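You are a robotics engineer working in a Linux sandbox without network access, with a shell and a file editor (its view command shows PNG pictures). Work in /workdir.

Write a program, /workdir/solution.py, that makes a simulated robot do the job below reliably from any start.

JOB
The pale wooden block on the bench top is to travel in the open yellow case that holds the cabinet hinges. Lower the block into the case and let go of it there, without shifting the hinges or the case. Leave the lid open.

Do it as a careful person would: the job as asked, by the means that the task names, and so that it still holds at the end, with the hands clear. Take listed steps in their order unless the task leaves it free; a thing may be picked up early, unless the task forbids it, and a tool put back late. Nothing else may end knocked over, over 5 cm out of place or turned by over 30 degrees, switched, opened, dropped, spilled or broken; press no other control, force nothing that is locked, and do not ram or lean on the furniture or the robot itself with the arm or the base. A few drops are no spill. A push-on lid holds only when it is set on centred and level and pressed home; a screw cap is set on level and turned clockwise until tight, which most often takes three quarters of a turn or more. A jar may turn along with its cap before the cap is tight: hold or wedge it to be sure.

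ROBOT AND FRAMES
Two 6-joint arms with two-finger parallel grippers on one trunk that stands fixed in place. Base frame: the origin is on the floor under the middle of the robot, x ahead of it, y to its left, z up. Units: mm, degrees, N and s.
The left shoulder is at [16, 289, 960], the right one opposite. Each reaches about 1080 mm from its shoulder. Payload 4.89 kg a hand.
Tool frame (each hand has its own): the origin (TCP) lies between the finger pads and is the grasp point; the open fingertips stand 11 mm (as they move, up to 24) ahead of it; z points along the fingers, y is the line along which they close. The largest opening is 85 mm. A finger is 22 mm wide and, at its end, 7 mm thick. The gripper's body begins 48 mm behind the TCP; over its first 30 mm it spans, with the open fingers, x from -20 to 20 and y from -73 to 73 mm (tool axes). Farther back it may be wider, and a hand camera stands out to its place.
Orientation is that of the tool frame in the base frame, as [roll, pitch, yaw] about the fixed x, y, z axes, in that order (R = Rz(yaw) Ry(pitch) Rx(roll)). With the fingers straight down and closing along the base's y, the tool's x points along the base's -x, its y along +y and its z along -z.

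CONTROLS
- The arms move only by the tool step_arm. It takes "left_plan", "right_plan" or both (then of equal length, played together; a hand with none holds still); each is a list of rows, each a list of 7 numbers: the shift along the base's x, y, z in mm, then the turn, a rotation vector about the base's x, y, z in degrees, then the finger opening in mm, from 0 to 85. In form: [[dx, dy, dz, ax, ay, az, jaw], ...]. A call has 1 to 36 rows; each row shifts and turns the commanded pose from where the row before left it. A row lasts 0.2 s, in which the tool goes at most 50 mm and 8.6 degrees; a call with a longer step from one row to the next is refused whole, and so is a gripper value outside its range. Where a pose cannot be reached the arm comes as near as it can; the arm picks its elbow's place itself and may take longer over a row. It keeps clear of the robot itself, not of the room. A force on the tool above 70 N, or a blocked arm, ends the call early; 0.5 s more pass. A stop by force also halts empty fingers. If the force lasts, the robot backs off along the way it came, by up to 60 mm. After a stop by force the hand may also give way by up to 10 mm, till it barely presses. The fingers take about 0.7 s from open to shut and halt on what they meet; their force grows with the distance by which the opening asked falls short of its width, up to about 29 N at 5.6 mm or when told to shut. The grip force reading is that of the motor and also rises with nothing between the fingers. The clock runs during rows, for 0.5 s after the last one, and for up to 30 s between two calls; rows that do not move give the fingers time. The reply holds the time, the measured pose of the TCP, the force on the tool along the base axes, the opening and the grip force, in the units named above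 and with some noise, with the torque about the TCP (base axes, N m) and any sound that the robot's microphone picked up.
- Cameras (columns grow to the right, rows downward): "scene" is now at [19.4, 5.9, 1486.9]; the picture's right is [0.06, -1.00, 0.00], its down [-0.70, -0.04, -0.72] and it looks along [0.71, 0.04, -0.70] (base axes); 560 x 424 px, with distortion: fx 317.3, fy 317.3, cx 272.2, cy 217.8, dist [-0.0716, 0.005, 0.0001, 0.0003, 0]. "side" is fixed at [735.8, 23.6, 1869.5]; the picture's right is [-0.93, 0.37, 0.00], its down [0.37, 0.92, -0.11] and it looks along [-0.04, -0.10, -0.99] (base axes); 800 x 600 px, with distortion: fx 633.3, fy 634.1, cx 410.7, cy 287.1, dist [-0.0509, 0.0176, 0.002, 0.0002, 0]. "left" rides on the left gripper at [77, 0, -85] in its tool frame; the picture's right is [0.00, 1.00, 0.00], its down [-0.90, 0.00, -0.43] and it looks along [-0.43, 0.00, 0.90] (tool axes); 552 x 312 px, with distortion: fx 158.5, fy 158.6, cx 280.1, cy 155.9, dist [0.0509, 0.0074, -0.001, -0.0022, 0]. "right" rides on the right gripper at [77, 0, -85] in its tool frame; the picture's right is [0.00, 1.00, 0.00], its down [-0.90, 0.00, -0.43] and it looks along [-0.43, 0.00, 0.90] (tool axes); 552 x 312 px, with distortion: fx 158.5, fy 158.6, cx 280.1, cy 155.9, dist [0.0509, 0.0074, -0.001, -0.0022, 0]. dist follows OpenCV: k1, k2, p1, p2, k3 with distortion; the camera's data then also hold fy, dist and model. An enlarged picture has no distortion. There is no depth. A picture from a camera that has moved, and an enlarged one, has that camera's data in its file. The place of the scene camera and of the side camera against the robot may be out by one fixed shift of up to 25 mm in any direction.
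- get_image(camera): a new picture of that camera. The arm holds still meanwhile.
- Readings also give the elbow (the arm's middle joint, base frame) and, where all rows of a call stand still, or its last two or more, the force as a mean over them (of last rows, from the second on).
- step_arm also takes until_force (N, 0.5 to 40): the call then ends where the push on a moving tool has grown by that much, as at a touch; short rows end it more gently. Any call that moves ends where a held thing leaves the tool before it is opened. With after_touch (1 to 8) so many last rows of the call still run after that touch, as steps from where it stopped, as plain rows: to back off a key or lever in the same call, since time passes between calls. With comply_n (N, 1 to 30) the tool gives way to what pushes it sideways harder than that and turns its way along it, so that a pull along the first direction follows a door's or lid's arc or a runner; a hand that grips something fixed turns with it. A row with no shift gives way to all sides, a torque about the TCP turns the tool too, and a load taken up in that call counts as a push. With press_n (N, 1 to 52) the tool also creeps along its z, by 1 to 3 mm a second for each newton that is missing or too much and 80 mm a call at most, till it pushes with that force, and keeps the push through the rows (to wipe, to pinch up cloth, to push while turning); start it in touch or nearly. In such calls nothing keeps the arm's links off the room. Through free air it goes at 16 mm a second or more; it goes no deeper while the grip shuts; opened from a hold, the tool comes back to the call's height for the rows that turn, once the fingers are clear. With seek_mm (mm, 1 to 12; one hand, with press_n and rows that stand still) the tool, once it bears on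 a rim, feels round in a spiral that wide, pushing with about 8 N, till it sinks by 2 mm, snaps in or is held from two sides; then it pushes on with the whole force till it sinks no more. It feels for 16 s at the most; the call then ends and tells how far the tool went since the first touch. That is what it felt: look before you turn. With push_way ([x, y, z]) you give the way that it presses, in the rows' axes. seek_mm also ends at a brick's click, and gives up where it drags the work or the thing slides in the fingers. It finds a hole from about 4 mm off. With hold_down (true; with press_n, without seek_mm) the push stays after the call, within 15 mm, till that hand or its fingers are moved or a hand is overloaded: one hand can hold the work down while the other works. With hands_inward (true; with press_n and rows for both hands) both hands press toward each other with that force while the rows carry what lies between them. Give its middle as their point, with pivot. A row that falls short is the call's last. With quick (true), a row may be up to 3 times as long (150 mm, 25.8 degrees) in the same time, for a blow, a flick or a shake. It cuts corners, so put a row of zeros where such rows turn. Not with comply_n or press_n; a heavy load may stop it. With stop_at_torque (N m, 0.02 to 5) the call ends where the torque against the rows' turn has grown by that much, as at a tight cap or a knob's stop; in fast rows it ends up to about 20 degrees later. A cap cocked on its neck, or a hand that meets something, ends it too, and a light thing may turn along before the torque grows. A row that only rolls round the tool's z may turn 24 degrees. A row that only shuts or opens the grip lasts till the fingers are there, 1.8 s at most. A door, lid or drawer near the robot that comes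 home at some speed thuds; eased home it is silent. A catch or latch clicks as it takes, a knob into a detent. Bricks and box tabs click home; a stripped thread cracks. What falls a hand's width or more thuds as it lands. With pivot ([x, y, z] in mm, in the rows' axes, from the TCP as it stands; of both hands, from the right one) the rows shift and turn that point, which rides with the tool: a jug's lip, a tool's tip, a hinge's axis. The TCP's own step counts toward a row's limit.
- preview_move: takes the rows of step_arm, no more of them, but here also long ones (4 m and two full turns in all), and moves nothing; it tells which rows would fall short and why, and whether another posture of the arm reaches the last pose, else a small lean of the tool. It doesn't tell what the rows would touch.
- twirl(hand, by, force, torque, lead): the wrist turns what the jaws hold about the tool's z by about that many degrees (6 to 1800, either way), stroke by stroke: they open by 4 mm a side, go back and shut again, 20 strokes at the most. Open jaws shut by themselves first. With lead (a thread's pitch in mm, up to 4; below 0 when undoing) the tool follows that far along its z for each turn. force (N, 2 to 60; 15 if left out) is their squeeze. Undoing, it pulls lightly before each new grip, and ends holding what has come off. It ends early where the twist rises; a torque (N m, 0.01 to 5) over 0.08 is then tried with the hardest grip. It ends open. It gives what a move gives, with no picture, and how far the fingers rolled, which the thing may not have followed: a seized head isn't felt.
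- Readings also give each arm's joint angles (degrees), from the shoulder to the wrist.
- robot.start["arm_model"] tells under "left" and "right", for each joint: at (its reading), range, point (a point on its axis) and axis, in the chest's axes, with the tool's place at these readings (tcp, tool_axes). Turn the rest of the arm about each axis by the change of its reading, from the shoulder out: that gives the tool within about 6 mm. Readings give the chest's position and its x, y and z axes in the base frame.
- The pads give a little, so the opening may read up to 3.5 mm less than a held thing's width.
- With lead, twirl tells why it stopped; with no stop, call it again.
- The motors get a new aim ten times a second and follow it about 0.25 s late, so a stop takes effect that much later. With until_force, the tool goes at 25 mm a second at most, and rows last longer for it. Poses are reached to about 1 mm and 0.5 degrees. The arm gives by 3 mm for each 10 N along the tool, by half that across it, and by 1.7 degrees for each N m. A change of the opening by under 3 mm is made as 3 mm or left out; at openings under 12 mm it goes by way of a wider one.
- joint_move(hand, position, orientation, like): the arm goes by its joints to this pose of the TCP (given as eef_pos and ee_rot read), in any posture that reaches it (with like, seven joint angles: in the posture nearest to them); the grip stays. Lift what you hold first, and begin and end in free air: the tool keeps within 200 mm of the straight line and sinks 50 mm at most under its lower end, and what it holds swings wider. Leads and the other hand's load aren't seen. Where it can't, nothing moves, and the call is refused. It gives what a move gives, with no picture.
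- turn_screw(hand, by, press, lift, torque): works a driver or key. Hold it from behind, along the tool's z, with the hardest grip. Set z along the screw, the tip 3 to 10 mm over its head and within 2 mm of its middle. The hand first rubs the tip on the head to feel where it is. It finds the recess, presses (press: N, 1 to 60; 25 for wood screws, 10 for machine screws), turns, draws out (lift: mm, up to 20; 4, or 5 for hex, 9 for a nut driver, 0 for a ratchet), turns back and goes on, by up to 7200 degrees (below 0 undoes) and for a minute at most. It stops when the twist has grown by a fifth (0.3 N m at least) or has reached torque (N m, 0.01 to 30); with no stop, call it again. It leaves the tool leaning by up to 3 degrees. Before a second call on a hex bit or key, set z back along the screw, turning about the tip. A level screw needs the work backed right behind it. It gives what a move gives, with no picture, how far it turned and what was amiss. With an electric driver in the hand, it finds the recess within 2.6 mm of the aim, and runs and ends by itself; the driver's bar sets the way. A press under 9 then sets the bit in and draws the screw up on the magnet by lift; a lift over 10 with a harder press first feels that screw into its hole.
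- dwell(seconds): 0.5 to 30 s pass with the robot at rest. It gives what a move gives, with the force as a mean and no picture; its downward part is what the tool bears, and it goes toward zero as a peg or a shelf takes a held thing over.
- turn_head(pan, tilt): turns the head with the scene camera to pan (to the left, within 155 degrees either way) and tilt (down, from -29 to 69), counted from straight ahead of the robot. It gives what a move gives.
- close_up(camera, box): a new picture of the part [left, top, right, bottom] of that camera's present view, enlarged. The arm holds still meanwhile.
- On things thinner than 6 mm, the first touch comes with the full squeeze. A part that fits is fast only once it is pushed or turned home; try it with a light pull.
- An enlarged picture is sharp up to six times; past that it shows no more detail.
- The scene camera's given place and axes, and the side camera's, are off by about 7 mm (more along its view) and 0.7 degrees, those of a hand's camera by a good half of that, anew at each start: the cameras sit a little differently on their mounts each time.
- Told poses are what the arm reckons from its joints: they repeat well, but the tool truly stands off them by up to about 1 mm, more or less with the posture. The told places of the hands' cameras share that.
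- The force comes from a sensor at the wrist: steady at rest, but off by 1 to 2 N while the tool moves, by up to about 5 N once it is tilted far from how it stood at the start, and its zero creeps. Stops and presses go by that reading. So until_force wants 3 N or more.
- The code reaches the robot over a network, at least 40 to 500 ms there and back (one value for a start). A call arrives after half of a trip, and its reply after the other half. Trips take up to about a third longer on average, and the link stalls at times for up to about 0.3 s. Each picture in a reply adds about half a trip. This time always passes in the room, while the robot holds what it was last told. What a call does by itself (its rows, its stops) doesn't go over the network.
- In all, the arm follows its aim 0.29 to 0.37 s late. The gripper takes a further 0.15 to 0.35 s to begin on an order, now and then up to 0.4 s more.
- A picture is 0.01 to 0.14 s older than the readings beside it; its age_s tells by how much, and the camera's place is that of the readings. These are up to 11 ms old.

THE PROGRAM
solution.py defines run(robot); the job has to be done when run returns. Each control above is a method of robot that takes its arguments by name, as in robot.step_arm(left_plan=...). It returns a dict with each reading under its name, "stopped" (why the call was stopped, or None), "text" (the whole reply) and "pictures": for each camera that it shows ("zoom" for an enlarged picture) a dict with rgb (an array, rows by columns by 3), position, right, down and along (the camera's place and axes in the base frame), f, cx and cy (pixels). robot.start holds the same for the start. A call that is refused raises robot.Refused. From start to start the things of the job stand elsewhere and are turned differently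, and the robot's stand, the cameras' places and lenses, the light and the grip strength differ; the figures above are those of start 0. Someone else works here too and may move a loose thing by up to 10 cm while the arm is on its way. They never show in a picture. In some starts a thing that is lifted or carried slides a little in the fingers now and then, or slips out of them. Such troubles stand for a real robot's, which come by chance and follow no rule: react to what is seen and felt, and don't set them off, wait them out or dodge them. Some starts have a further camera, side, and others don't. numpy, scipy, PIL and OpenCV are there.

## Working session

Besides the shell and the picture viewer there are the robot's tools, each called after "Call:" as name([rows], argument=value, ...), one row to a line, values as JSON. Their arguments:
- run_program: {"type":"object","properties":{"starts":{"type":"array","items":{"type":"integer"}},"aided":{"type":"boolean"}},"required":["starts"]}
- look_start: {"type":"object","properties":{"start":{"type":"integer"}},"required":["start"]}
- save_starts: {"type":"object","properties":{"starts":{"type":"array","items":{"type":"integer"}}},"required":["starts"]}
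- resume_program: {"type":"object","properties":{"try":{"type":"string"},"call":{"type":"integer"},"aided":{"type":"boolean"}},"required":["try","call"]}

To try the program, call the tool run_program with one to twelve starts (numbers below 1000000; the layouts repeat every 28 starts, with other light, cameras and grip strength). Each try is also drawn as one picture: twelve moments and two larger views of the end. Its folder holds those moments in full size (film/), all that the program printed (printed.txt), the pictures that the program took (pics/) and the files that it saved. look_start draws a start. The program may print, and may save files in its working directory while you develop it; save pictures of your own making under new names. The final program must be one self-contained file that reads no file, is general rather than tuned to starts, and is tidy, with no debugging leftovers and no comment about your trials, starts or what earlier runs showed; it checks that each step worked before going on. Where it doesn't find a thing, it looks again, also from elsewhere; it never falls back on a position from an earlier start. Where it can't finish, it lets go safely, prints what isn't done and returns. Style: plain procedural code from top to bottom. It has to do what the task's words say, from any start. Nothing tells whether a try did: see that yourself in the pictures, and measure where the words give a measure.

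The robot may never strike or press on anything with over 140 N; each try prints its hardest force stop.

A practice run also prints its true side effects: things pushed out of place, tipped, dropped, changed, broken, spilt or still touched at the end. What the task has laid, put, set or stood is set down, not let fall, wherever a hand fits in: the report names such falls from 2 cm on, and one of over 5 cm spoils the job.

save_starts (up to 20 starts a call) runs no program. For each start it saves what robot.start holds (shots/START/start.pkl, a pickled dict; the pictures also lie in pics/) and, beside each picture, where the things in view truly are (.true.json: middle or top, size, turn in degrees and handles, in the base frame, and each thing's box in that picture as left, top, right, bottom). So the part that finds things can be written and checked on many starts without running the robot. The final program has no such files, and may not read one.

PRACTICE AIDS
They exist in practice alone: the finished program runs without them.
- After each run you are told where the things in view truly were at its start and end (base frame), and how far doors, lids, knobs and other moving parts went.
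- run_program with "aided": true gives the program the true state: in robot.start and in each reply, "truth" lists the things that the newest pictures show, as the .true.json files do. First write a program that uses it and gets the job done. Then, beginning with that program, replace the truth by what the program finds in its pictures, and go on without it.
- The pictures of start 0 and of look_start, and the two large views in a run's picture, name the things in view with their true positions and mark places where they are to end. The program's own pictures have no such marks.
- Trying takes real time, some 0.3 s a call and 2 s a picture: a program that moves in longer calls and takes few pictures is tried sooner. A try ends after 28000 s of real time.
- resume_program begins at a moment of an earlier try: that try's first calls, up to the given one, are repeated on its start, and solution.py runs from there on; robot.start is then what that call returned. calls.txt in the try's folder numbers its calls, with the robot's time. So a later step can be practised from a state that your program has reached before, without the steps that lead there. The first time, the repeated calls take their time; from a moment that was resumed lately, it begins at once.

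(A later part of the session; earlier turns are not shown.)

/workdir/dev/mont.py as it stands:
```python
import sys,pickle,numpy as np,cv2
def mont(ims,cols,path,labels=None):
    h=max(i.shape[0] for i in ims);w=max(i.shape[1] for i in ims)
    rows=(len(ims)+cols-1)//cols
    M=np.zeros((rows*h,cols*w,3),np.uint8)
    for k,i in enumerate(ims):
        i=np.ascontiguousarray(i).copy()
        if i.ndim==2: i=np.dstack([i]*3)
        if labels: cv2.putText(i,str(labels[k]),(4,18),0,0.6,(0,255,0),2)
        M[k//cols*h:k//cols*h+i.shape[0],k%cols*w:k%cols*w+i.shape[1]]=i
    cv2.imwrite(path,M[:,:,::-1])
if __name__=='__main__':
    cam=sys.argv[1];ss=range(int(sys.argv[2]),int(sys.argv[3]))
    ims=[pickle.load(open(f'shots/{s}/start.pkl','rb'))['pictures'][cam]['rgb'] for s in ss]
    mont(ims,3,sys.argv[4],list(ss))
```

Call:
run_program(starts=[2,17,26,9])

```text
start 2: the program ran to its end; ended at 234 s after 105 calls; force stops 0; side effects: none; picture: runs/006_start2/film.png
truly, at the start (base frame, mm): cleat block middle [868.0, 290.0, 915.0], turned 154.0 degrees; hinge case top [796.0, -250.0, 885.0], turned -90.0 degrees; hinge case right latch middle [640.0, -363.0, 930.0], turned to 60.0 degrees (shut 0.0, open 60.0); hinge case left latch middle [640.0, -137.0, 930.0], turned to 60.0 degrees (shut 0.0, open 60.0); vise handle middle [545.0, 450.0, 942.0], turned to 0.0 degrees (shut 0.0, open 2700.0); hinge case middle [773.0, -250.0, 922.0], turned -90.0 degrees
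truly, at the end (base frame, mm): cleat block middle [844.0, 290.0, 915.0], turned -166.0 degrees; hinge case top [796.0, -250.0, 885.0], turned -90.0 degrees; palm sander switch middle [884.0, 150.0, 961.0], turned to -24.0 degrees (shut -24.0, open 24.0); battery pack middle [934.0, 150.0, 1020.0], turned -90.0 degrees; palm sander middle [966.0, 150.0, 942.0], turned -90.0 degrees; sander pad middle [934.0, 150.0, 886.0], turned to 0.0 degrees (shut 0.0, open 360.0); vise jaw middle [678.0, 450.0, 953.0], slid to 0.0 (shut 0.0, open 45.0); vise handle middle [545.0, 450.0, 942.0], turned to 0.0 degrees (shut 0.0, open 2700.0); hinge case right latch middle [640.0, -363.0, 930.0], turned to 60.0 degrees (shut 0.0, open 60.0); cabinet hinge middle [824.0, -137.0, 895.0], turned -88.0 degrees
truly, parts that move: hinge case right latch turns from 0 (shut) to 60 (open) degrees: 60 at the start, 60 to 60 on the way, 60 at the end; hinge case left latch turns from 0 (shut) to 60 (open) degrees: 60 at the start, 60 to 60 on the way, 60 at the end; vise handle turns from 0 (shut) to 2700 (open) degrees: 0 at the start, 0 to 0 on the way, 0 at the end; vise jaw slides from 0 (shut) to 45 (open) mm: 0 at the start, 0 to 0 on the way, 0 at the end; hinge case lid turns from 0 (shut) to 100 (open) degrees: 100 at the start, 100 to 100 on the way, 100 at the end; palm sander switch turns from -24 (shut) to 24 (open) degrees: -24 at the start, -24 to -24 on the way, -24 at the end; sander pad turns from 0 (shut) to 360 (open) degrees: 0 at the start, 0 to 0 on the way, 0 at the end
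0.4 985.8  14.8  15.1   0. ] [38.0, [1.0, 1.2, -0.2], [-0.19, 0.2, -0.04]] 190.8 
   play left [845.8 290.8 941.   14.8  15.1   0. ] [38.0, [0.3, 0.9, 0.8], [-0.14, 0.14, -0.03]] 193.8 stopped in row 7 (left hand): the force on the tool changed by as much as was asked; the commanded pose now li
set down True [ 0.8  0.1  0.  -0.2 -0.   0. ]
   play left [845.9 290.8 941.2  14.8  15.1   0. ] [46.4, [0.4, 0.8, 2.4], [-0.13, 0.15, -0.03]] 195.3 
   play left [845.9 290.8 941.2  14.8  15.1   0. ] [46.4, [0.3, 0.5, 2.3], [-0.09, 0.14, -0.02]] 196.7 
   play left [ 845.3  290.7 1021.4   14.8   15.1    0. ] [46.4, [1.1, 1.3, 1.4], [-0.18, 0.21, -0.04]] 198.9 
   play left [ 820.7  298.  1188.8 -179.7   -5.7    0. ] [85.3, [1.1, 0.6, 0.7], [-0.06, 0.16, -0.02]] 205.1 
above [845. 291.] [844.3 287.7 915.   14.    0.    0. ] on edge 0.7
grasp ('left', array([844.3, 287.7, 941. ,  14. ,  15. ,   0. ]))
   play left [ 8.4260e+02  2.8810e+02  1.0513e+03  1.3900e+01  1.5200e+01 -1.0000e-01] [70.3, [0.9, 1.0, 2.5], [-0.16, 0.22, -0.04]] 211.8 
hover [845.3 291.2 915.   15.    0.    0. ] 0.72
   play left [ 845.5  291.3 1030.7   15.1   14.6    0. ] [70.3, [0.7, 0.8, 2.4], [-0.16, 0.16, -0.03]] 213.7 
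   play left [845.6 291.6 986.1  15.1  15.1   0. ] [70.3, [0.4, 1.2, 2.0], [-0.18, 0.14, -0.03]] 216.4 
low [843.8 290.7 915.   14.5   0.    0. ] 0.67
   play left [844.9 291.1 941.2  15.1  15.1   0. ] [70.3, [1.1, 1.2, 2.8], [-0.18, 0.25, -0.04]] 219.5 
   play left [845.2 291.  941.5  15.1  15.1   0. ] [38.0, [0.7, 1.2, 2.5], [-0.12, 0.12, -0.03]] 222.1 
closed [-0.6  0.3 -6.1] 0.57
   play left [845.4 291.1 985.6  15.1  15.1   0. ] [38.0, [0.6, 0.9, -0.2], [-0.14, 0.14, -0.04]] 224.4 
   play left [844.6 291.1 986.   15.1  15.1   0. ] [38.0, [0.4, 0.7, -0.2], [-0.13, 0.12, -0.03]] 225.8 
   play left [ 8.455e+02  2.905e+02  9.413e+02  1.460e+01  1.520e+01 -1.000e-01] [38.0, [0.7, 0.5, -0.2], [-0.07, 0.14, -0.02]] 228.8 stopped in row 7 (left hand): the force on the tool changed by as much as was asked; the commanded pose now li
set down True [ 0.5 -0.2  0.3 -0.4  0.1 -0.1]
   play left [ 8.457e+02  2.906e+02  9.415e+02  1.460e+01  1.510e+01 -1.000e-01] [46.4, [0.8, 0.6, 1.4], [-0.09, 0.16, -0.03]] 230.5 
   play left [ 8.457e+02  2.906e+02  9.415e+02  1.460e+01  1.510e+01 -1.000e-01] [46.4, [1.0, 0.8, 1.4], [-0.11, 0.18, -0.03]] 231.8 
   play left [ 8.4520e+02  2.9070e+02  1.0212e+03  1.4600e+01  1.5100e+01 -1.0000e-01] [46.4, [0.7, 0.6, 1.4], [-0.09, 0.15, -0.02]] 234.1

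start 17: the program ran to its end; ended at 226 s after 91 calls; force stops 0; side effects: none; picture: runs/006_start17/film.png
truly, at the start (base frame, mm): cleat block middle [1025.0, 243.0, 915.0], turned 10.0 degrees; hinge case top [960.0, -37.0, 885.0], turned -90.0 degrees; hinge case left latch middle [804.0, 76.0, 930.0], turned to 60.0 degrees (shut 0.0, open 60.0); vise handle middle [645.0, 550.0, 942.0], turned to 0.0 degrees (shut 0.0, open 2700.0)
truly, at the end (base frame, mm): cleat block middle [854.0, 182.0, 915.0], turned 0.0 degrees; hinge case top [960.0, -37.0, 885.0], turned -90.0 degrees; hinge case left latch middle [804.0, 76.0, 930.0], turned to 60.0 degrees (shut 0.0, open 60.0); cabinet hinge middle [988.0, 76.0, 895.0], turned -88.0 degrees; cabinet hinge middle [991.0, 1.0, 895.0], turned -88.0 degrees; hinge case middle [937.0, -37.0, 922.0], turned -90.0 degrees; battery pack middle [1098.0, 363.0, 1020.0], turned -90.0 degrees; cabinet hinge middle [991.0, -77.0, 895.0], turned -91.0 degrees; palm sander middle [1130.0, 363.0, 942.0], turned -90.0 degrees; sander pad middle [1098.0, 363.0, 886.0], turned to 0.0 degrees (shut 0.0, open 360.0); hinge case lid middle [1112.0, -37.0, 1084.0], turned to 100.0 degrees (shut 0.0, open 100.0); hinge case right latch middle [804.0, -151.0, 930.0], turned to 60.0 degrees (shut 0.0, open 60.0); cabinet hinge middle [988.0, -149.0, 895.0], turned -92.0 degrees; vise jaw middle [778.0, 550.0, 953.0], slid to 0.0 (shut 0.0, open 45.0); vise handle middle [645.0, 550.0, 942.0], turned to 0.0 degrees (shut 0.0, open 2700.0)
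truly, parts that move: hinge case left latch turns from 0 (shut) to 60 (open) degrees: 60 at the start, 60 to 60 on the way, 60 at the end; vise handle turns from 0 (shut) to 2700 (open) degrees: 0 at the start, 0 to 0 on the way, 0 at the end; hinge case lid turns from 0 (shut) to 100 (open) degrees: 100 at the start, 100 to 100 on the way, 100 at the end; hinge case right latch turns from 0 (shut) to 60 (open) degrees: 60 at the start, 60 to 60 on the way, 60 at the end; sander pad turns from 0 (shut) to 360 (open) degrees: 0 at the start, 0 to 0 on the way, 0 at the end; vise jaw slides from 0 (shut) to 45 (open) mm: 0 at the start, 0 to 0 on the way, 0 at the end; palm sander switch turns from -24 (shut) to 24 (open) degrees: -24 at the start, -24 to -24 on the way, -24 at the end
1.2, 1.0, 1.0], [-0.09, 0.16, -0.06]] 180.4 
low [853.2 199.4 915.   15.5   0.    0. ] 0.53
   play right [ 8.562e+02  2.002e+02  9.482e+02  1.540e+01  3.540e+01 -2.000e-01] [70.3, [1.7, 1.3, 2.5], [-0.16, 0.3, -0.07]] 183.5 stopped in row 6 (right hand): the force on the tool changed by as much as was asked; the commanded pose now l
   play right [ 852.6  196.2 1028.2   15.3   35.5    0. ] [70.3, [1.5, 1.0, 1.0], [-0.1, 0.2, -0.07]] 185.8 
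   play right [ 4.005e+02 -5.376e+02  1.261e+03 -1.799e+02 -5.000e-01  1.000e-01] [85.1, [0.4, -0.1, 0.1], [0.02, 0.05, 0.0]] 193.1 
   play left [ 8.0190e+02  2.1510e+02  1.1901e+03 -1.8000e+02 -8.3000e+00 -1.0000e-01] [85.1, [0.2, -0.4, -0.6], [0.07, 0.02, -0.02]] 196.6 
above [849. 197.] [849.2 196.9 915.   14.5   0.    0. ] on edge 0.7
grasp ('left', array([849.2, 196.9, 941. ,  14.5,   5. ,   0. ]))
   play left [8.5000e+02 1.9630e+02 1.0508e+03 1.4400e+01 4.4000e+00 1.0000e-01] [70.3, [-0.1, 0.1, -0.2], [-0.02, -0.02, -0.01]] 203.2 
hover [860.7 199.4 915.   15.5   0.    0. ] 0.76
   play left [ 860.1  199.5 1030.9   15.6    5.3    0. ] [70.3, [-0.1, 0.1, 0.0], [-0.01, 0.0, -0.02]] 205.1 
   play left [8.610e+02 1.998e+02 9.860e+02 1.560e+01 4.800e+00 1.000e-01] [70.3, [0.1, -0.5, 0.3], [0.07, 0.01, -0.01]] 207.8 
low [859.7 199.4 915.   15.5   0.    0. ] 0.77
   play left [860.9 198.8 940.9  15.2   5.1  -0. ] [70.3, [0.1, -0.2, -0.2], [0.04, 0.03, -0.01]] 210.9 
   play left [860.8 198.9 940.9  15.2   5.2   0. ] [38.0, [-0.5, -0.4, -0.1], [0.06, -0.07, -0.02]] 213.8 
closed [-1.3 -0.2 -1.5] 0.58
   play left [860.9 199.3 986.1  15.2   5.1  -0. ] [38.0, [0.1, -0.1, -2.5], [0.01, -0.02, -0.04]] 216.2 
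   play left [8.598e+02 1.802e+02 9.860e+02 0.000e+00 5.200e+00 1.000e-01] [38.0, [0.0, 0.0, -2.5], [0.0, 0.01, -0.03]] 218.0 
   play left [ 8.595e+02  1.811e+02  9.423e+02 -0.000e+00  5.200e+00 -1.000e-01] [38.0, [-0.1, 0.6, -2.1], [0.01, -0.01, -0.04]] 221.0 stopped in row 7 (left hand): the force on the tool changed by as much as was asked; the commanded pose now li
set down True [-0.5  0.6  1.3 -0.   0.  -0.1]
   play left [ 8.596e+02  1.807e+02  9.432e+02 -0.000e+00  5.300e+00 -3.000e-01] [46.5, [-0.2, 0.6, 1.7], [-0.12, 0.0, -0.04]] 222.7 
   play left [ 8.596e+02  1.807e+02  9.432e+02 -0.000e+00  5.200e+00 -3.000e-01] [46.5, [0.0, 1.0, 2.0], [-0.18, -0.01, -0.03]] 224.0 
   play left [ 8.6000e+02  1.8070e+02  1.0222e+03 -0.0000e+00  5.3000e+00 -1.0000e-01] [46.5, [0.2, -0.2, -0.7], [0.01, 0.03, -0.04]] 226.2

start 26: the program ran to its end; ended at 149 s after 62 calls; force stops 0; side effects: none; picture: runs/006_start26/film.png
truly, at the start (base frame, mm): cleat block middle [953.0, 188.0, 915.0], turned -94.0 degrees; hinge case top [960.0, -199.0, 885.0], turned -90.0 degrees; hinge case right latch middle [804.0, -312.0, 930.0], turned to 60.0 degrees (shut 0.0, open 60.0); hinge case left latch middle [804.0, -86.0, 930.0], turned to 60.0 degrees (shut 0.0, open 60.0); vise handle middle [645.0, 450.0, 942.0], turned to 0.0 degrees (shut 0.0, open 2700.0)
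truly, at the end (base frame, mm): cleat block middle [917.0, -224.0, 912.0], turned -90.0 degrees; hinge case top [960.0, -199.0, 885.0], turned -90.0 degrees; vise handle middle [645.0, 450.0, 942.0], turned to 0.0 degrees (shut 0.0, open 2700.0)
truly, parts that move: hinge case right latch turns from 0 (shut) to 60 (open) degrees: 60 at the start, 60 to 60 on the way, 60 at the end; hinge case left latch turns from 0 (shut) to 60 (open) degrees: 60 at the start, 60 to 60 on the way, 60 at the end; vise handle turns from 0 (shut) to 2700 (open) degrees: 0 at the start, 0 to 0 on the way, 0 at the end; hinge case lid turns from 0 (shut) to 100 (open) degrees: 100 at the start, 100 to 100 on the way, 100 at the end; nailer safety nose slides from 0 (shut) to 5 (open) mm: -0 at the start, -0 to -0 on the way, -0 at the end; vise jaw slides from 0 (shut) to 45 (open) mm: 0 at the start, 0 to 0 on the way, 0 at the end; sander pad turns from 0 (shut) to 360 (open) degrees: 0 at the start, 0 to 0 on the way, 0 at the end; palm sander switch turns from -24 (shut) to 24 (open) degrees: -24 at the start, -24 to -24 on the way, -24 at the end
.2596e+03  1.7970e+02 -2.0000e-01 -1.0000e-01] [84.7, [0.4, 0.0, 0.2], [0.02, 0.03, 0.0]] 98.5 
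   play right [ 8.3080e+02  1.5130e+02  1.0197e+03  9.3900e+01  4.0100e+01 -1.0000e-01] [85.1, [0.2, 1.2, -0.5], [-0.11, -0.02, -0.03]] 103.9 
hover [838.7 159.1 899.  103.    0.    0. ] 0.73
   play right [ 8.306e+02  1.535e+02  9.991e+02  9.600e+01  3.980e+01 -1.000e-01] [85.1, [0.0, 1.4, -0.8], [-0.08, -0.04, -0.03]] 107.6 
   play right [ 8.382e+02  1.595e+02  9.541e+02  9.600e+01  3.990e+01 -1.000e-01] [85.1, [0.0, 1.8, 0.1], [-0.22, -0.01, -0.02]] 110.5 
low [838.2 160.1 899.  103.5   0.    0. ] 0.55
   play right [8.387e+02 1.588e+02 9.084e+02 9.610e+01 4.020e+01 3.000e-01] [85.1, [-0.1, 1.9, -0.5], [-0.18, -0.03, -0.04]] 113.9 
   play right [8.392e+02 1.581e+02 9.099e+02 9.620e+01 4.020e+01 1.000e-01] [70.4, [-0.7, -0.4, 3.9], [-0.11, 0.13, 0.09]] 116.4 
closed [ 1.1  3.7 -1.9] 0.58
   play right [8.390e+02 1.589e+02 9.538e+02 9.610e+01 4.020e+01 2.000e-01] [70.0, [0.1, 1.5, -2.3], [-0.16, -0.02, -0.05]] 119.0 
   play right [ 9.0280e+02 -4.4350e+02  1.0344e+03  8.9800e+01  4.0100e+01  2.0000e-01] [70.0, [-0.5, 0.6, -2.3], [-0.06, -0.06, -0.08]] 126.8 
grip [-10.7  -0.   -3.9   0.   18.2   0. ] 0.36
   play right [ 9.1110e+02 -2.2820e+02  1.0351e+03  9.0400e+01  4.0100e+01 -2.0000e-01] [70.0, [-0.8, 1.1, -2.5], [-0.09, -0.11, -0.12]] 130.3 
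grip [ 22.5   0.  -13.9   0.   23.5   0. ] 0.72
case held [ 9.648e+02 -1.998e+02  9.225e+02  4.000e-01  0.000e+00  0.000e+00] 0.69
   play right [ 9.1810e+02 -2.3100e+02  1.0352e+03  9.0300e+01  4.0500e+01  2.0000e-01] [70.0, [-0.5, 1.2, -2.2], [-0.12, -0.06, -0.09]] 132.3 
   play right [ 9.172e+02 -2.293e+02  9.279e+02  9.040e+01  4.020e+01 -1.000e-01] [70.0, [-0.5, 1.0, -2.2], [-0.1, -0.07, -0.07]] 137.9 stopped in row 13 (right hand): the force on the tool changed by as much as was asked; the commanded pose now 
set down True [-0.3  0.8 -2.1 -0.  -0.  -0.1]
   play right [ 9.172e+02 -2.292e+02  9.281e+02  9.040e+01  4.020e+01 -1.000e-01] [78.3, [-0.3, 1.2, -0.6], [-0.08, -0.05, -0.08]] 139.7 
   play right [ 9.172e+02 -2.292e+02  9.281e+02  9.040e+01  4.020e+01 -1.000e-01] [78.3, [-0.2, 1.0, -0.8], [-0.05, -0.04, -0.07]] 141.1 
   play right [ 9.1690e+02 -2.2940e+02  1.0079e+03  9.0400e+01  4.0100e+01 -1.0000e-01] [78.3, [-0.2, 0.8, -1.0], [-0.01, -0.05, -0.09]] 143.4 
   play right [ 4.0010e+02 -5.4060e+02  1.2597e+03  1.7970e+02  1.0000e-01  1.0000e-01] [85.1, [0.1, 0.4, 0.2], [-0.03, -0.01, 0.01]] 148.8 
Done

start 9: the program ran to its end; ended at 242 s after 103 calls; force stops 0; side effects: cleat block was let fall 3 cm into its place; picture: runs/006_start9/film.png
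truly, at the start (base frame, mm): cleat block middle [763.0, 401.0, 915.0], turned 163.0 degrees; hinge case top [805.0, -150.0, 885.0], turned -90.0 degrees; hinge case right latch middle [649.0, -263.0, 930.0], turned to 60.0 degrees (shut 0.0, open 60.0); hinge case left latch middle [649.0, -37.0, 930.0], turned to 60.0 degrees (shut 0.0, open 60.0); vise handle middle [545.0, 550.0, 942.0], turned to 0.0 degrees (shut 0.0, open 2700.0); hinge case middle [782.0, -150.0, 922.0], turned -90.0 degrees; vise jaw middle [678.0, 550.0, 953.0], slid to 0.0 (shut 0.0, open 45.0); cabinet hinge middle [833.0, -262.0, 895.0], turned -92.0 degrees; cabinet hinge middle [836.0, -190.0, 895.0], turned -91.0 degrees
truly, at the end (base frame, mm): cleat block middle [747.0, 66.0, 915.0], turned 14.0 degrees; hinge case top [805.0, -150.0, 885.0], turned -90.0 degrees; hinge case left latch middle [649.0, -37.0, 930.0], turned to 60.0 degrees (shut 0.0, open 60.0); cabinet hinge middle [833.0, -37.0, 895.0], turned -88.0 degrees; cabinet hinge middle [836.0, -112.0, 895.0], turned -88.0 degrees; hinge case middle [782.0, -150.0, 922.0], turned -90.0 degrees; palm sander switch middle [893.0, 250.0, 961.0], turned to -24.0 degrees (shut -24.0, open 24.0); battery pack middle [943.0, 250.0, 1020.0], turned -90.0 degrees; hinge case lid middle [957.0, -150.0, 1084.0], turned to 100.0 degrees (shut 0.0, open 100.0); cabinet hinge middle [836.0, -190.0, 895.0], turned -91.0 degrees; palm sander middle [975.0, 250.0, 942.0], turned -90.0 degrees; sander pad middle [943.0, 250.0, 886.0], turned to 0.0 degrees (shut 0.0, open 360.0); hinge case right latch middle [649.0, -264.0, 930.0], turned to 60.0 degrees (shut 0.0, open 60.0); vise handle middle [545.0, 550.0, 942.0], turned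 to 0.0 degrees (shut 0.0, open 2700.0); cabinet hinge middle [833.0, -262.0, 895.0], turned -92.0 degrees; vise jaw middle [678.0, 550.0, 953.0], slid to 0.0 (shut 0.0, open 45.0)
truly, parts that move: hinge case right latch turns from 0 (shut) to 60 (open) degrees: 60 at the start, 60 to 60 on the way, 60 at the end; hinge case left latch turns from 0 (shut) to 60 (open) degrees: 60 at the start, 60 to 60 on the way, 60 at the end; vise handle turns from 0 (shut) to 2700 (open) degrees: 0 at the start, 0 to 0 on the way, 0 at the end; vise jaw slides from 0 (shut) to 45 (open) mm: 0 at the start, 0 to 0 on the way, 0 at the end; hinge case lid turns from 0 (shut) to 100 (open) degrees: 100 at the start, 100 to 100 on the way, 100 at the end; palm sander switch turns from -24 (shut) to 24 (open) degrees: -24 at the start, -24 to -24 on the way, -24 at the end; sander pad turns from 0 (shut) to 360 (open) degrees: 0 at the start, 0 to 0 on the way, 0 at the end; nailer safety nose slides from 0 (shut) to 5 (open) mm: -0 at the start, -0 to -0 on the way, -0 at the end
1.031e+03 1.400e+01 1.520e+01 1.000e-01] [70.3, [1.5, -0.3, 1.1], [0.05, 0.24, 0.03]] 201.2 
   play right [7.390e+02 6.590e+01 9.858e+02 1.410e+01 1.460e+01 2.000e-01] [70.3, [1.1, -0.1, 0.8], [0.02, 0.18, 0.03]] 204.0 
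low [739.9  65.8 915.   14.    0.    0. ] 0.77
   play right [738.6  64.7 976.3  14.   14.7   0. ] [70.3, [1.0, -0.6, 2.4], [0.05, 0.24, 0.03]] 206.5 stopped in row 3 (right hand): the force on the tool changed by as much as was asked; the commanded pose now l
   play right [738.8  64.9 976.3  14.   14.7   0. ] [70.3, [1.4, -0.1, 1.7], [-0.01, 0.21, 0.02]] 207.7 stopped in row 2 (right hand): the force on the tool changed by as much as was asked; the commanded pose now l
   play right [7.3860e+02 6.5100e+01 1.0558e+03 1.4000e+01 1.4700e+01 1.0000e-01] [70.3, [1.3, 0.0, 0.5], [0.02, 0.18, -0.01]] 210.1 
   play right [ 4.0060e+02 -5.3950e+02  1.2602e+03  1.7990e+02  1.0000e-01 -5.0000e-01] [85.1, [0.3, 0.0, -0.6], [0.0, 0.04, 0.01]] 216.9 
   play left [ 744.6   72.4 1189.9 -179.8   -2.8    0. ] [85.1, [-0.9, 0.4, -0.3], [-0.04, -0.12, 0.0]] 220.9 
above [747.  62.] [746.9  62.8 915.   15.5   0.    0. ] on edge 0.68
grasp ('right', array([746.9,  62.8, 941. , 195.5,   5. ,   0. ]))
   play left [ 3.9930e+02  5.4020e+02  1.2602e+03  1.7990e+02 -2.0000e-01 -1.0000e-01] [85.1, [-0.3, 0.1, 0.2], [0.01, -0.05, 0.01]] 225.8 
   play right [ 7.3480e+02  5.4800e+01  1.0512e+03 -1.6450e+02  5.0000e+00  3.0000e-01] [70.3, [-0.5, -0.6, -0.1], [0.08, -0.08, 0.01]] 230.4 
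hover [757.9  66.8 915.   14.    0.    0. ] 0.75
   play right [ 7.4090e+02  5.4400e+01  1.0306e+03 -1.6600e+02  4.9000e+00 -2.0000e-01] [70.3, [0.0, -0.3, -0.4], [0.04, 0.01, 0.01]] 232.5 
   play right [ 7.585e+02  6.740e+01  9.862e+02 -1.660e+02  5.000e+00  3.000e-01] [70.3, [0.2, 0.0, -0.7], [-0.01, 0.03, 0.02]] 235.4 
low [754.9  66.3 915.   14.    0.    0. ] 0.74
   play right [ 7.576e+02  6.750e+01  9.722e+02 -1.660e+02  5.000e+00  3.000e-01] [69.9, [-0.6, 1.4, -0.3], [0.0, -0.02, -0.01]] 237.9 stopped in row 4 (right hand): the force on the tool changed by as much as was asked; the commanded pose now l
   play right [ 7.580e+02  6.720e+01  9.718e+02 -1.659e+02  4.900e+00  4.000e-01] [69.9, [-1.3, 1.8, -0.1], [-0.02, -0.04, -0.02]] 239.3 stopped in row 2 (right hand): the force on the tool changed by as much as was asked; the commanded pose now l
   play right [ 7.336e+02  4.960e+01  1.051e+03 -1.659e+02  5.200e+00 -2.000e-01] [70.3, [-0.1, 0.0, -0.7], [0.0, 0.01, 0.01]] 241.6
```

```bash
cd /workdir; cat > dev/log.py <<'E'
import sys,re
t=open(f'/workdir/runs/{sys.argv[1]}/printed.txt').read()
t=re.sub(r'-?\d\.\d+e[+-]\d+',lambda m:f'{float(m.group()):.1f}',t)
t=re.sub(r'stopped in row (\d+) \(\w+ hand\): the force on the tool changed.*','TOUCH',t).replace('array','').replace('np.float64','')
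t=re.sub(r'\n\s+(?=[-\d])',' ',t)
L=[re.sub(r' +',' ',l) for l in t.split('\n')]
if len(sys.argv)>4 and sys.argv[4]=='q': L=[l for l in L if not l.startswith(' play') or 'TOUCH' in l or 'stopped' in l]
else: L=[re.sub(r', \[[^\[\]]*\]\]',']',l) for l in L]
print('\n'.join(l[:190] for l in L[int(sys.argv[2]):int(sys.argv[3])]))
E
echo 2; python3 dev/log.py 006_start2 0 16 q; echo 17; python3 dev/log.py 006_start17 0 22 q; echo 26; python3 dev/log.py 006_start26 0 28 q; echo 9;  python3 dev/log.py 006_start9 0 34 q
```

```text
2
case left [ 784. -252. 922. 0. 0. 0.] [ 800.0 -249.2 922.5 -0.2 0.0 0.0] 0.79 hinges 3416 -92.0
head error [17. 2. -7.]
head fits [(([880., 290., 915., 155., 0., 0.]), 0.66), (([ 968., -530., 915., 60., 0., 0.]), 0.31)]
above [880. 290.] [868.5 289.5 915. 154.5 0. 0. ] on edge 0.71
grasp ('left', ([868.5, 289.5, 941. , 334.5, 15. , 0. ]))
hover [870. 289.5 915. 153.5 0. 0. ] 0.69
low [868. 290. 915. 154. 0. 0.] 0.67
closed [-2.3 -0.4 -5. ] 0.58
 play left [ 845.1 291.1 942.0 15.1 14.9 -0.1] [38.0, [0.4, 1.0, -0.3], [-0.14, 0.1, -0.03]] 54.1 TOUCH
set down True [ 0.1 0.4 1. 0.1 -0.1 -0.1]
above [844. 291.] [842.3 288.9 915. 14. 0. 0. ] on edge 0.71
grasp ('left', ([842.3, 288.9, 941. , 14. , 15. , 0. ]))
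hover [843.3 290.4 915. 15.5 0. 0. ] 0.73
low [841.8 289.4 915. 15.5 0. 0. ] 0.67
closed [-0. -1.2 -5.8] 0.57
 play left [845.6 291.0 941.0 15.2 15.2 0.3] [38.0, [0.7, 1.2, 0.3], [-0.18, 0.16, -0.03]] 89.1 TOUCH
17
case left [952. -32. 922. 0. 0. 0.] [ 965.0 -39.5 922.5 0.2 0.0 0.0] 0.48 hinges 2011 -24.0
head error [ 14. -8. -19.]
head fits [(([1040., 238., 915., 10., 0., 0.]), 0.76), (([1118., -506., 915., 108., 0., 0.]), 0.3)]
above [1040. 238.] [1019. 242.5 915. 9. 0. 0. ] on edge 0.68
grasp ('left', ([1019. , 242.5, 941. , 9. , 35. , 0. ]))
hover [1031. 239. 915. 10. 0. 0.] 0.79
low [1030.5 239. 915. 10. 0. 0. ] 0.79
closed [ 0.2 -2.4 0.8] 0.62
 play left [960.7 200.5 941.8 15.2 40.6 0.1] [38.0, [0.8, -1.2, -1.5], [0.16, 0.0, -0.03]] 56.1 TOUCH
set down True [0.7 0. 0.8 0.2 0.2 0.1]
above [960. 200.] [950.4 198.4 915. 14. 0. 0. ] on edge 0.69
grasp ('left', ([950.4, 198.4, 941. , 14. , 35. , 0. ]))
hover [961.4 199.9 915. 15. 0. 0. ] 0.75
low [960.9 200.4 915. 15.5 0. 0. ] 0.57
 play left [ 961.0 199.4 948.0 21.9 34.9 -0.2] [70.3, [0.5, -0.9, 1.6], [0.08, 0.08, 0.0]] 86.9 TOUCH
above [950. 198.] [950.4 197.9 915. 14.5 0. 0. ] on edge 0.69
grasp ('left', ([950.4, 197.9, 941. , 14.5, 10. , 0. ]))
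hover [960.9 199.4 915. 15.5 0. 0. ] 0.78
low [960.4 200.4 915. 15.5 0. 0. ] 0.73
closed [-0.4 -0.3 -2.4] 0.59
 play left [860.2 200.1 941.3 15.2 15.3 0.1] [38.0, [0.7, -0.3, -1.8], [0.05, 0.07, -0.03]] 127.3 TOUCH
set down True [ 0.2 -0.4 0.3 0.2 0.2 0.1]
26
case right [ 971. -170. 922. 0. 0. 0.] [ 958.8 -198.5 922.5 0.1 0.0 0.0] 0.56 hinges 2315 -20.0
head error [-12. -28. -24.]
head fits [(([940., 182., 915., 86., 0., 0.]), 0.67), (([919., 48., 915., 93., 0., 0.]), 0.54)]
above [940. 182.] [952.5 186. 915. 86.5 0. 0. ] on edge 0.56
grasp ('left', ([952.5, 186. , 941. , 273.5, 35. , 0. ]))
hover [951.5 186.5 915. 86. 0. 0. ] 0.7
low [950. 159.5 915. 87.5 0. 0. ] 0.47
closed [ 3.7 -1.2 -11.6] 0.51
set down False [ -66.5 153. 244.6 -129. 0. 0.6]
above [788. 215.] [840.2 160.1 899. 104. 0. 0. ] flat 0.7
grasp ('right', ([840.2, 160.1, 909. , 97. , 10. , -18. ]))
hover [838.2 159.1 899. 102.5 0. 0. ] 0.76
low [838.7 159.6 899. 102. 0. 0. ] 0.74
above [840. 160.] [842.7 160.1 899. 101. 0. 0. ] flat 0.67
grasp ('right', ([842.7, 160.1, 909. , 94. , 40. , 0. ]))
hover [838.7 159.1 899. 103. 0. 0. ] 0.73
low [838.2 160.1 899. 103.5 0. 0. ] 0.55
closed [ 1.1 3.7 -1.9] 0.58
grip [-10.7 -0. -3.9 0. 18.2 0. ] 0.36
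grip [ 22.5 0. -13.9 0. 23.5 0. ] 0.72
case held [ 964.8 -199.8 922.5 0.4 0.0 0.0] 0.69
 play right [ 917.2 -229.3 927.9 90.4 40.2 -0.1] [70.0, [-0.5, 1.0, -2.2], [-0.1, -0.07, -0.07]] 137.9 TOUCH
set down True [-0.3 0.8 -2.1 -0. -0. -0.1]
Done

9
case left [ 800. -134. 922. 0. 0. 0.] [ 810.0 -147.5 922.5 0.4 0.0 0.0] 0.73 hinges 1939 -20.0
head error [ 12. -14. -25.]
head fits [(([752., 371., 915., 0., 0., 0.]), 0.34), (([882., 80., 915., 36., 0., 0.]), 0.45)]
above [882. 80.] [954. 80.5 915. 96.5 0. 0. ] on edge 0.33
above [740. 300.] [762. 397. 915. 163. 0. 0.] on edge 0.7
grasp ('left', ([762., 397., 941., 336., 20., 0.]))
hover [763. 401.5 915. 163. 0. 0. ] 0.71
low [762.5 402.5 915. 163. 0. 0. ] 0.66
closed [-0.4 2. -5.6] 0.5
grip [ 1.7 -0. 35.1 0. 17.2 0. ] 0.57
grip [ 3.2 0. 38.4 0. 15.2 0. ] 0.51
case held [ 808.2 -172.2 922.5 0.1 0.0 0.0] 0.52
 play left [ 755.1 -141.7 967.5 -89.8 20.1 0.1] [38.0, [0.1, 0.6, -1.5], [-0.06, -0.02, 0.03]] 59.1 TOUCH
 play left [ 755.2 -141.8 963.2 -89.8 20.1 0.1] [38.0, [0.9, 1.4, -1.3], [-0.15, 0.08, 0.0]] 60.6 TOUCH
 play left [ 755.3 -141.9 960.9 -89.8 20.0 0.1] [38.0, [0.6, 0.4, -0.1], [0.05, 0.08, 0.02]] 62.0 TOUCH
set down True [ 0.6 0.4 14.9 0.1 0.1 0.1]
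 play left [ 728.7 108.0 960.4 -0.0 19.7 -0.1] [38.0, [-0.7, 0.3, -1.0], [-0.08, -0.05, 0.0]] 77.9 TOUCH
 play left [ 728.7 108.0 958.8 -0.0 19.8 -0.1] [38.0, [-0.8, 0.2, -1.3], [-0.04, -0.08, 0.01]] 79.3 TOUCH
set down True [ 0.5 0.2 17.8 -0. -0.1 -0.1]
above [727. 109.] [727.9 101.8 915.0 0.5 0.0 0.0] on edge 0.7
grasp ('left', ([727.9, 101.8, 941.0, 0.5, 15.0, 0.0]))
hover [726.9 104.3 915. 0. 0. 0. ] 0.74
low [727.9 104.8 915. 181. 0. 0. ] 0.67
closed [ 0. 0.5 -4.5] 0.57
grip [ 0.3 0. 41. 0. 14.6 0. ] 0.63
grip [-0.7 0. 31.7 0. 23.6 0. ] 0.56
case held [ 808.5 -192.8 922.5 0.6 0.0 0.0] 0.52
 play left [ 753.1 -163.7 963.3 -89.3 14.9 1.1] [38.0, [-0.1, -0.1, -1.8], [0.02, -0.02, 0.02]] 128.9 TOUCH
 play left [ 753.2 -163.8 959.9 -89.3 15.0 0.6] [38.0, [0.2, 0.6, -1.6], [-0.06, 0.01, 0.03]] 130.4 TOUCH
 play left [ 753.2 -163.5 959.8 -89.3 15.0 0.6] [38.0, [0.6, 1.1, -1.2], [-0.13, 0.07, 0.02]] 131.7 TOUCH
set down True [-0.6 -0.2 13.8 0.1 -0.1 0.6]
 play left [ 753.5 67.2 954.5 -164.8 15.0 0.3] [38.0, [0.0, 0.5, -2.2], [-0.04, 0.01, 0.03]] 141.0 TOUCH
 play left [ 753.5 67.2 954.4 -164.8 15.0 0.3] [38.0, [0.3, 0.3, -2.2], [0.0, 0.05, 0.02]] 142.4 TOUCH
set down True [ 0.0 -0.0 13.4 -359.8 -0.1 0.3]
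```

```bash
cd /workdir; echo 17; python3 dev/log.py 006_start17 14 26; echo 26; python3 dev/log.py 006_start26 12 26; echo 9; python3 dev/log.py 006_start9 17 36; ls runs/006_start9/pics/*.png | xargs -n1 basename | head -20 | tr '\n' ' '; echo; ls runs/006_start26/pics/*.png | xargs -n1 basename | head -20| tr '\n' ' '; head -12 runs/006_start26/calls.txt | cut -c1-150
```

```text
17
low [1030.5 239. 915. 10. 0. 0. ] 0.79
 play left [1031. 238.6 941.3 17.2 40.1 18.2] [70.3, [0.4, -1.7, 0.5]] 39.0 
 play left [1031.1 237.5 944.3 17.2 40.4 18.2] [38.0, [1.1, -3.0, 4.3]] 41.8 
closed [ 0.2 -2.4 0.8] 0.62
 play left [1031.3 238.1 986.1 17.2 40.3 18.3] [38.0, [0.0, -1.5, -2.4]] 44.1 
 play left [ 969.5 249.2 1189.2 21.6 40.3 17.9] [38.0, [0.4, -2.1, -2.0]] 46.8 
 play left [ 968. 249.3 1189.5 22.4 40.5 17.7] [38.0, [0.5, -1.9, -1.7]] 48.1 
 play left [ 965.1 250.2 1185.8 24.8 40.8 17.6] [38.0, [0.6, -1.8, -1.8]] 49.4 
 play left [ 964. 250.3 1185.3 25.6 40.8 17.5] [38.0, [0.6, -1.6, -1.6]] 50.4 
 play left [959.3 200.1 985.4 15.1 40.5 0. ] [38.0, [0.4, -0.7, -1.9]] 53.0 
 play left [960.7 200.5 941.8 15.2 40.6 0.1] [38.0, [0.8, -1.2, -1.5]] 56.1 TOUCH
set down True [0.7 0. 0.8 0.2 0.2 0.1]
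26
 play left [ 937.3 190.6 1030.0 -86.7 34.9 0.1] [70.4, [0.2, 1.1, 0.4]] 32.9 
 play left [ 951.0 186.5 986.7 -86.7 34.9 0.2] [70.4, [1.1, 1.1, 0.0]] 35.7 
low [950. 159.5 915. 87.5 0. 0. ] 0.47
 play left [ 951.6 186.6 940.4 -87.2 35.4 -0.3] [70.4, [0.3, 1.1, 0.1]] 39.2 
 play left [ 951.6 186.7 941.4 -87.3 35.3 -0.2] [38.1, [-0.6, 1.0, 0.7]] 41.2 
closed [ 3.7 -1.2 -11.6] 0.51
 play left [ 947.4 188.0 985.3 -87.3 35.3 -0.2] [38.1, [0.5, 0.9, -2.7]] 43.8 
 play left [ 790.2 215.8 1190.1 -111.6 35.2 0.2] [38.1, [-0.4, 1.5, -1.9]] 47.8 
 play left [ 788.6 215.5 1188.8 -112.4 35.3 0.2] [38.1, [0.7, 0.9, -2.1]] 49.0 
 play left [ 788.3 214.9 1187.4 -113.2 35.3 0.5] [38.1, [0.2, 1.4, -1.7]] 50.2 
 play left [ 787.2 214.5 1185.6 -114.0 35.3 0.6] [38.1, [0.0, 1.5, -1.7]] 51.4 
set down False [ -66.5 153. 244.6 -129. 0. 0.6]
 play left [ 788.2 214.6 1187.3 -113.2 35.3 0.5] [38.1, [-0.1, 0.8, -2.4]] 52.8 
 play left [ 803.9 216.3 1190.4 -179.9 -0.8 0.0] [84.7, [0.5, 0.3, -0.4]] 57.6 
9
 play left [ 763.3 401.3 942.4 -24.2 19.9 0.1] [38.0, [-0.3, 0.5, 4.2]] 40.5 
closed [-0.4 2. -5.6] 0.5
 play left [ 763.5 401.3 986.2 -24.0 19.9 0.2] [38.0, [-1.2, -0.3, -0.7]] 43.2 
 play left [ 755.2 97.8 1051.1 -89.6 19.8 -0.3] [38.0, [0.7, 0.0, -0.9]] 49.0 
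grip [ 1.7 -0. 35.1 0. 17.2 0. ] 0.57
 play left [ 755.7 -118.5 1050.6 -89.7 20.1 0.1] [38.0, [0.6, 0.6, -0.6]] 52.4 
grip [ 3.2 0. 38.4 0. 15.2 0. ] 0.51
case held [ 808.2 -172.2 922.5 0.1 0.0 0.0] 0.52
 play left [ 754.5 -142.1 1051.6 -90.2 19.7 0.1] [38.0, [-0.2, 1.0, -1.1]] 54.5 
 play left [ 755.1 -141.7 967.5 -89.8 20.1 0.1] [38.0, [0.1, 0.6, -1.5]] 59.1 TOUCH
 play left [ 755.2 -141.8 963.2 -89.8 20.1 0.1] [38.0, [0.9, 1.4, -1.3]] 60.6 TOUCH
 play left [ 755.3 -141.9 960.9 -89.8 20.0 0.1] [38.0, [0.6, 0.4, -0.1]] 62.0 TOUCH
set down True [ 0.6 0.4 14.9 0.1 0.1 0.1]
 play left [ 753.6 -142.8 1051.9 -90.3 19.6 0.1] [38.0, [0.2, 0.3, -1.6]] 64.6 
 play left [659.3 118.0 1060.7 28.0 20.0 0.1] [38.0, [-1.9, -0.6, -1.5]] 73.0 
 play left [ 727.2 108.2 986.3 0.3 20.0 -0.1] [38.0, [-1.7, -0.4, -0.5]] 75.5 
 play left [ 728.7 108.0 960.4 -0.0 19.7 -0.1] [38.0, [-0.7, 0.3, -1.0]] 77.9 TOUCH
 play left [ 728.7 108.0 958.8 -0.0 19.8 -0.1] [38.0, [-0.8, 0.2, -1.3]] 79.3 TOUCH
set down True [ 0.5 0.2 17.8 -0. -0.1 -0.1]
000_left.png 000_right.png 000_scene.png 000_side.png 005_scene.png 006_zoom.png 007_zoom.png 010_left.png 013_left.png 015_left.png 018_left.png 021_left.png 026_left.png 030_left.png 032_left.png 049_left.png 052_left.png 055_left.png 059_left.png 065_left.png 
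000_left.png 000_right.png 000_scene.png 000_side.png 005_scene.png 006_zoom.png 007_zoom.png 010_right.png 014_left.png 017_left.png 021_left.png 025_left.png 035_left.png 039_right.png 043_right.png 054_left.png 059_right.png 063_right.png 067_right.png 071_right.png 1 1.5 s step_arm
2 4.3 s step_arm
3 5.7 s turn_head
4 6.1 s get_image
5 6.7 s close_up
6 7.2 s close_up
7 12.1 s step_arm
8 12.5 s get_image
9 18.3 s step_arm
10 22.0 s step_arm
11 22.3 s get_image
12 29.3 s step_armxargs: basename: terminated by signal 13
xargs: basename: terminated by signal 13
```

```bash
cd /workdir; cat > dev/lp.py <<'E'
import json,cv2,numpy as np,glob,os,sys
sys.path[:0]=['/workdir/dev','/workdir']
from mont import mont
def load(run,n):
    f=glob.glob(f'/workdir/runs/{run}/pics/{n:03d}_*.png')[0]
    p={k:(np.array(v) if isinstance(v,list) else v) for k,v in json.load(open(f[:-4]+'.json')).items()}
    p['rgb']=cv2.imread(f)[:,:,::-1].copy();return p
def hm(run,k=0):
    f=sorted(glob.glob(f'/workdir/runs/{run}/heights*.npy'),key=lambda f:int(f.split('heights')[1][:-4]))[k]
    h=np.load(f);im=cv2.applyColorMap(np.clip((h-880)*1.3,0,255).astype('u1'),cv2.COLORMAP_JET)[::-1,::-1,::-1]
    return cv2.resize(im,None,fx=3.5,fy=3.5,interpolation=0)
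E
python3 - <<'E'
import sys;sys.path.insert(0,'dev')
from lp import *
ims=[]
for r,n in(('006_start17',(6,13)),('006_start26',(6,14))):
    print(sorted(os.path.basename(f) for f in glob.glob(f'runs/{r}/pics/*.png'))[4:12])
    ims+=[load(r,k)['rgb'] for k in n]+[hm(r)]
ims+=[load('006_start2',10)['rgb'],load('006_start26',21)['rgb'],load('006_start26',17)['rgb']]
ims+=[load('006_start9',k)['rgb'] for k in(26,30,32)]
ims=[i[:330] if i.shape[0]<400 else i[40:370] for i in ims]
mont(ims,3,'dev/a.png')
E
```

```text
['005_scene.png', '006_zoom.png', '007_zoom.png', '010_left.png', '013_left.png', '017_left.png', '021_left.png', '025_left.png']
['005_scene.png', '006_zoom.png', '007_zoom.png', '010_right.png', '014_left.png', '017_left.png', '021_left.png', '025_left.png']
```

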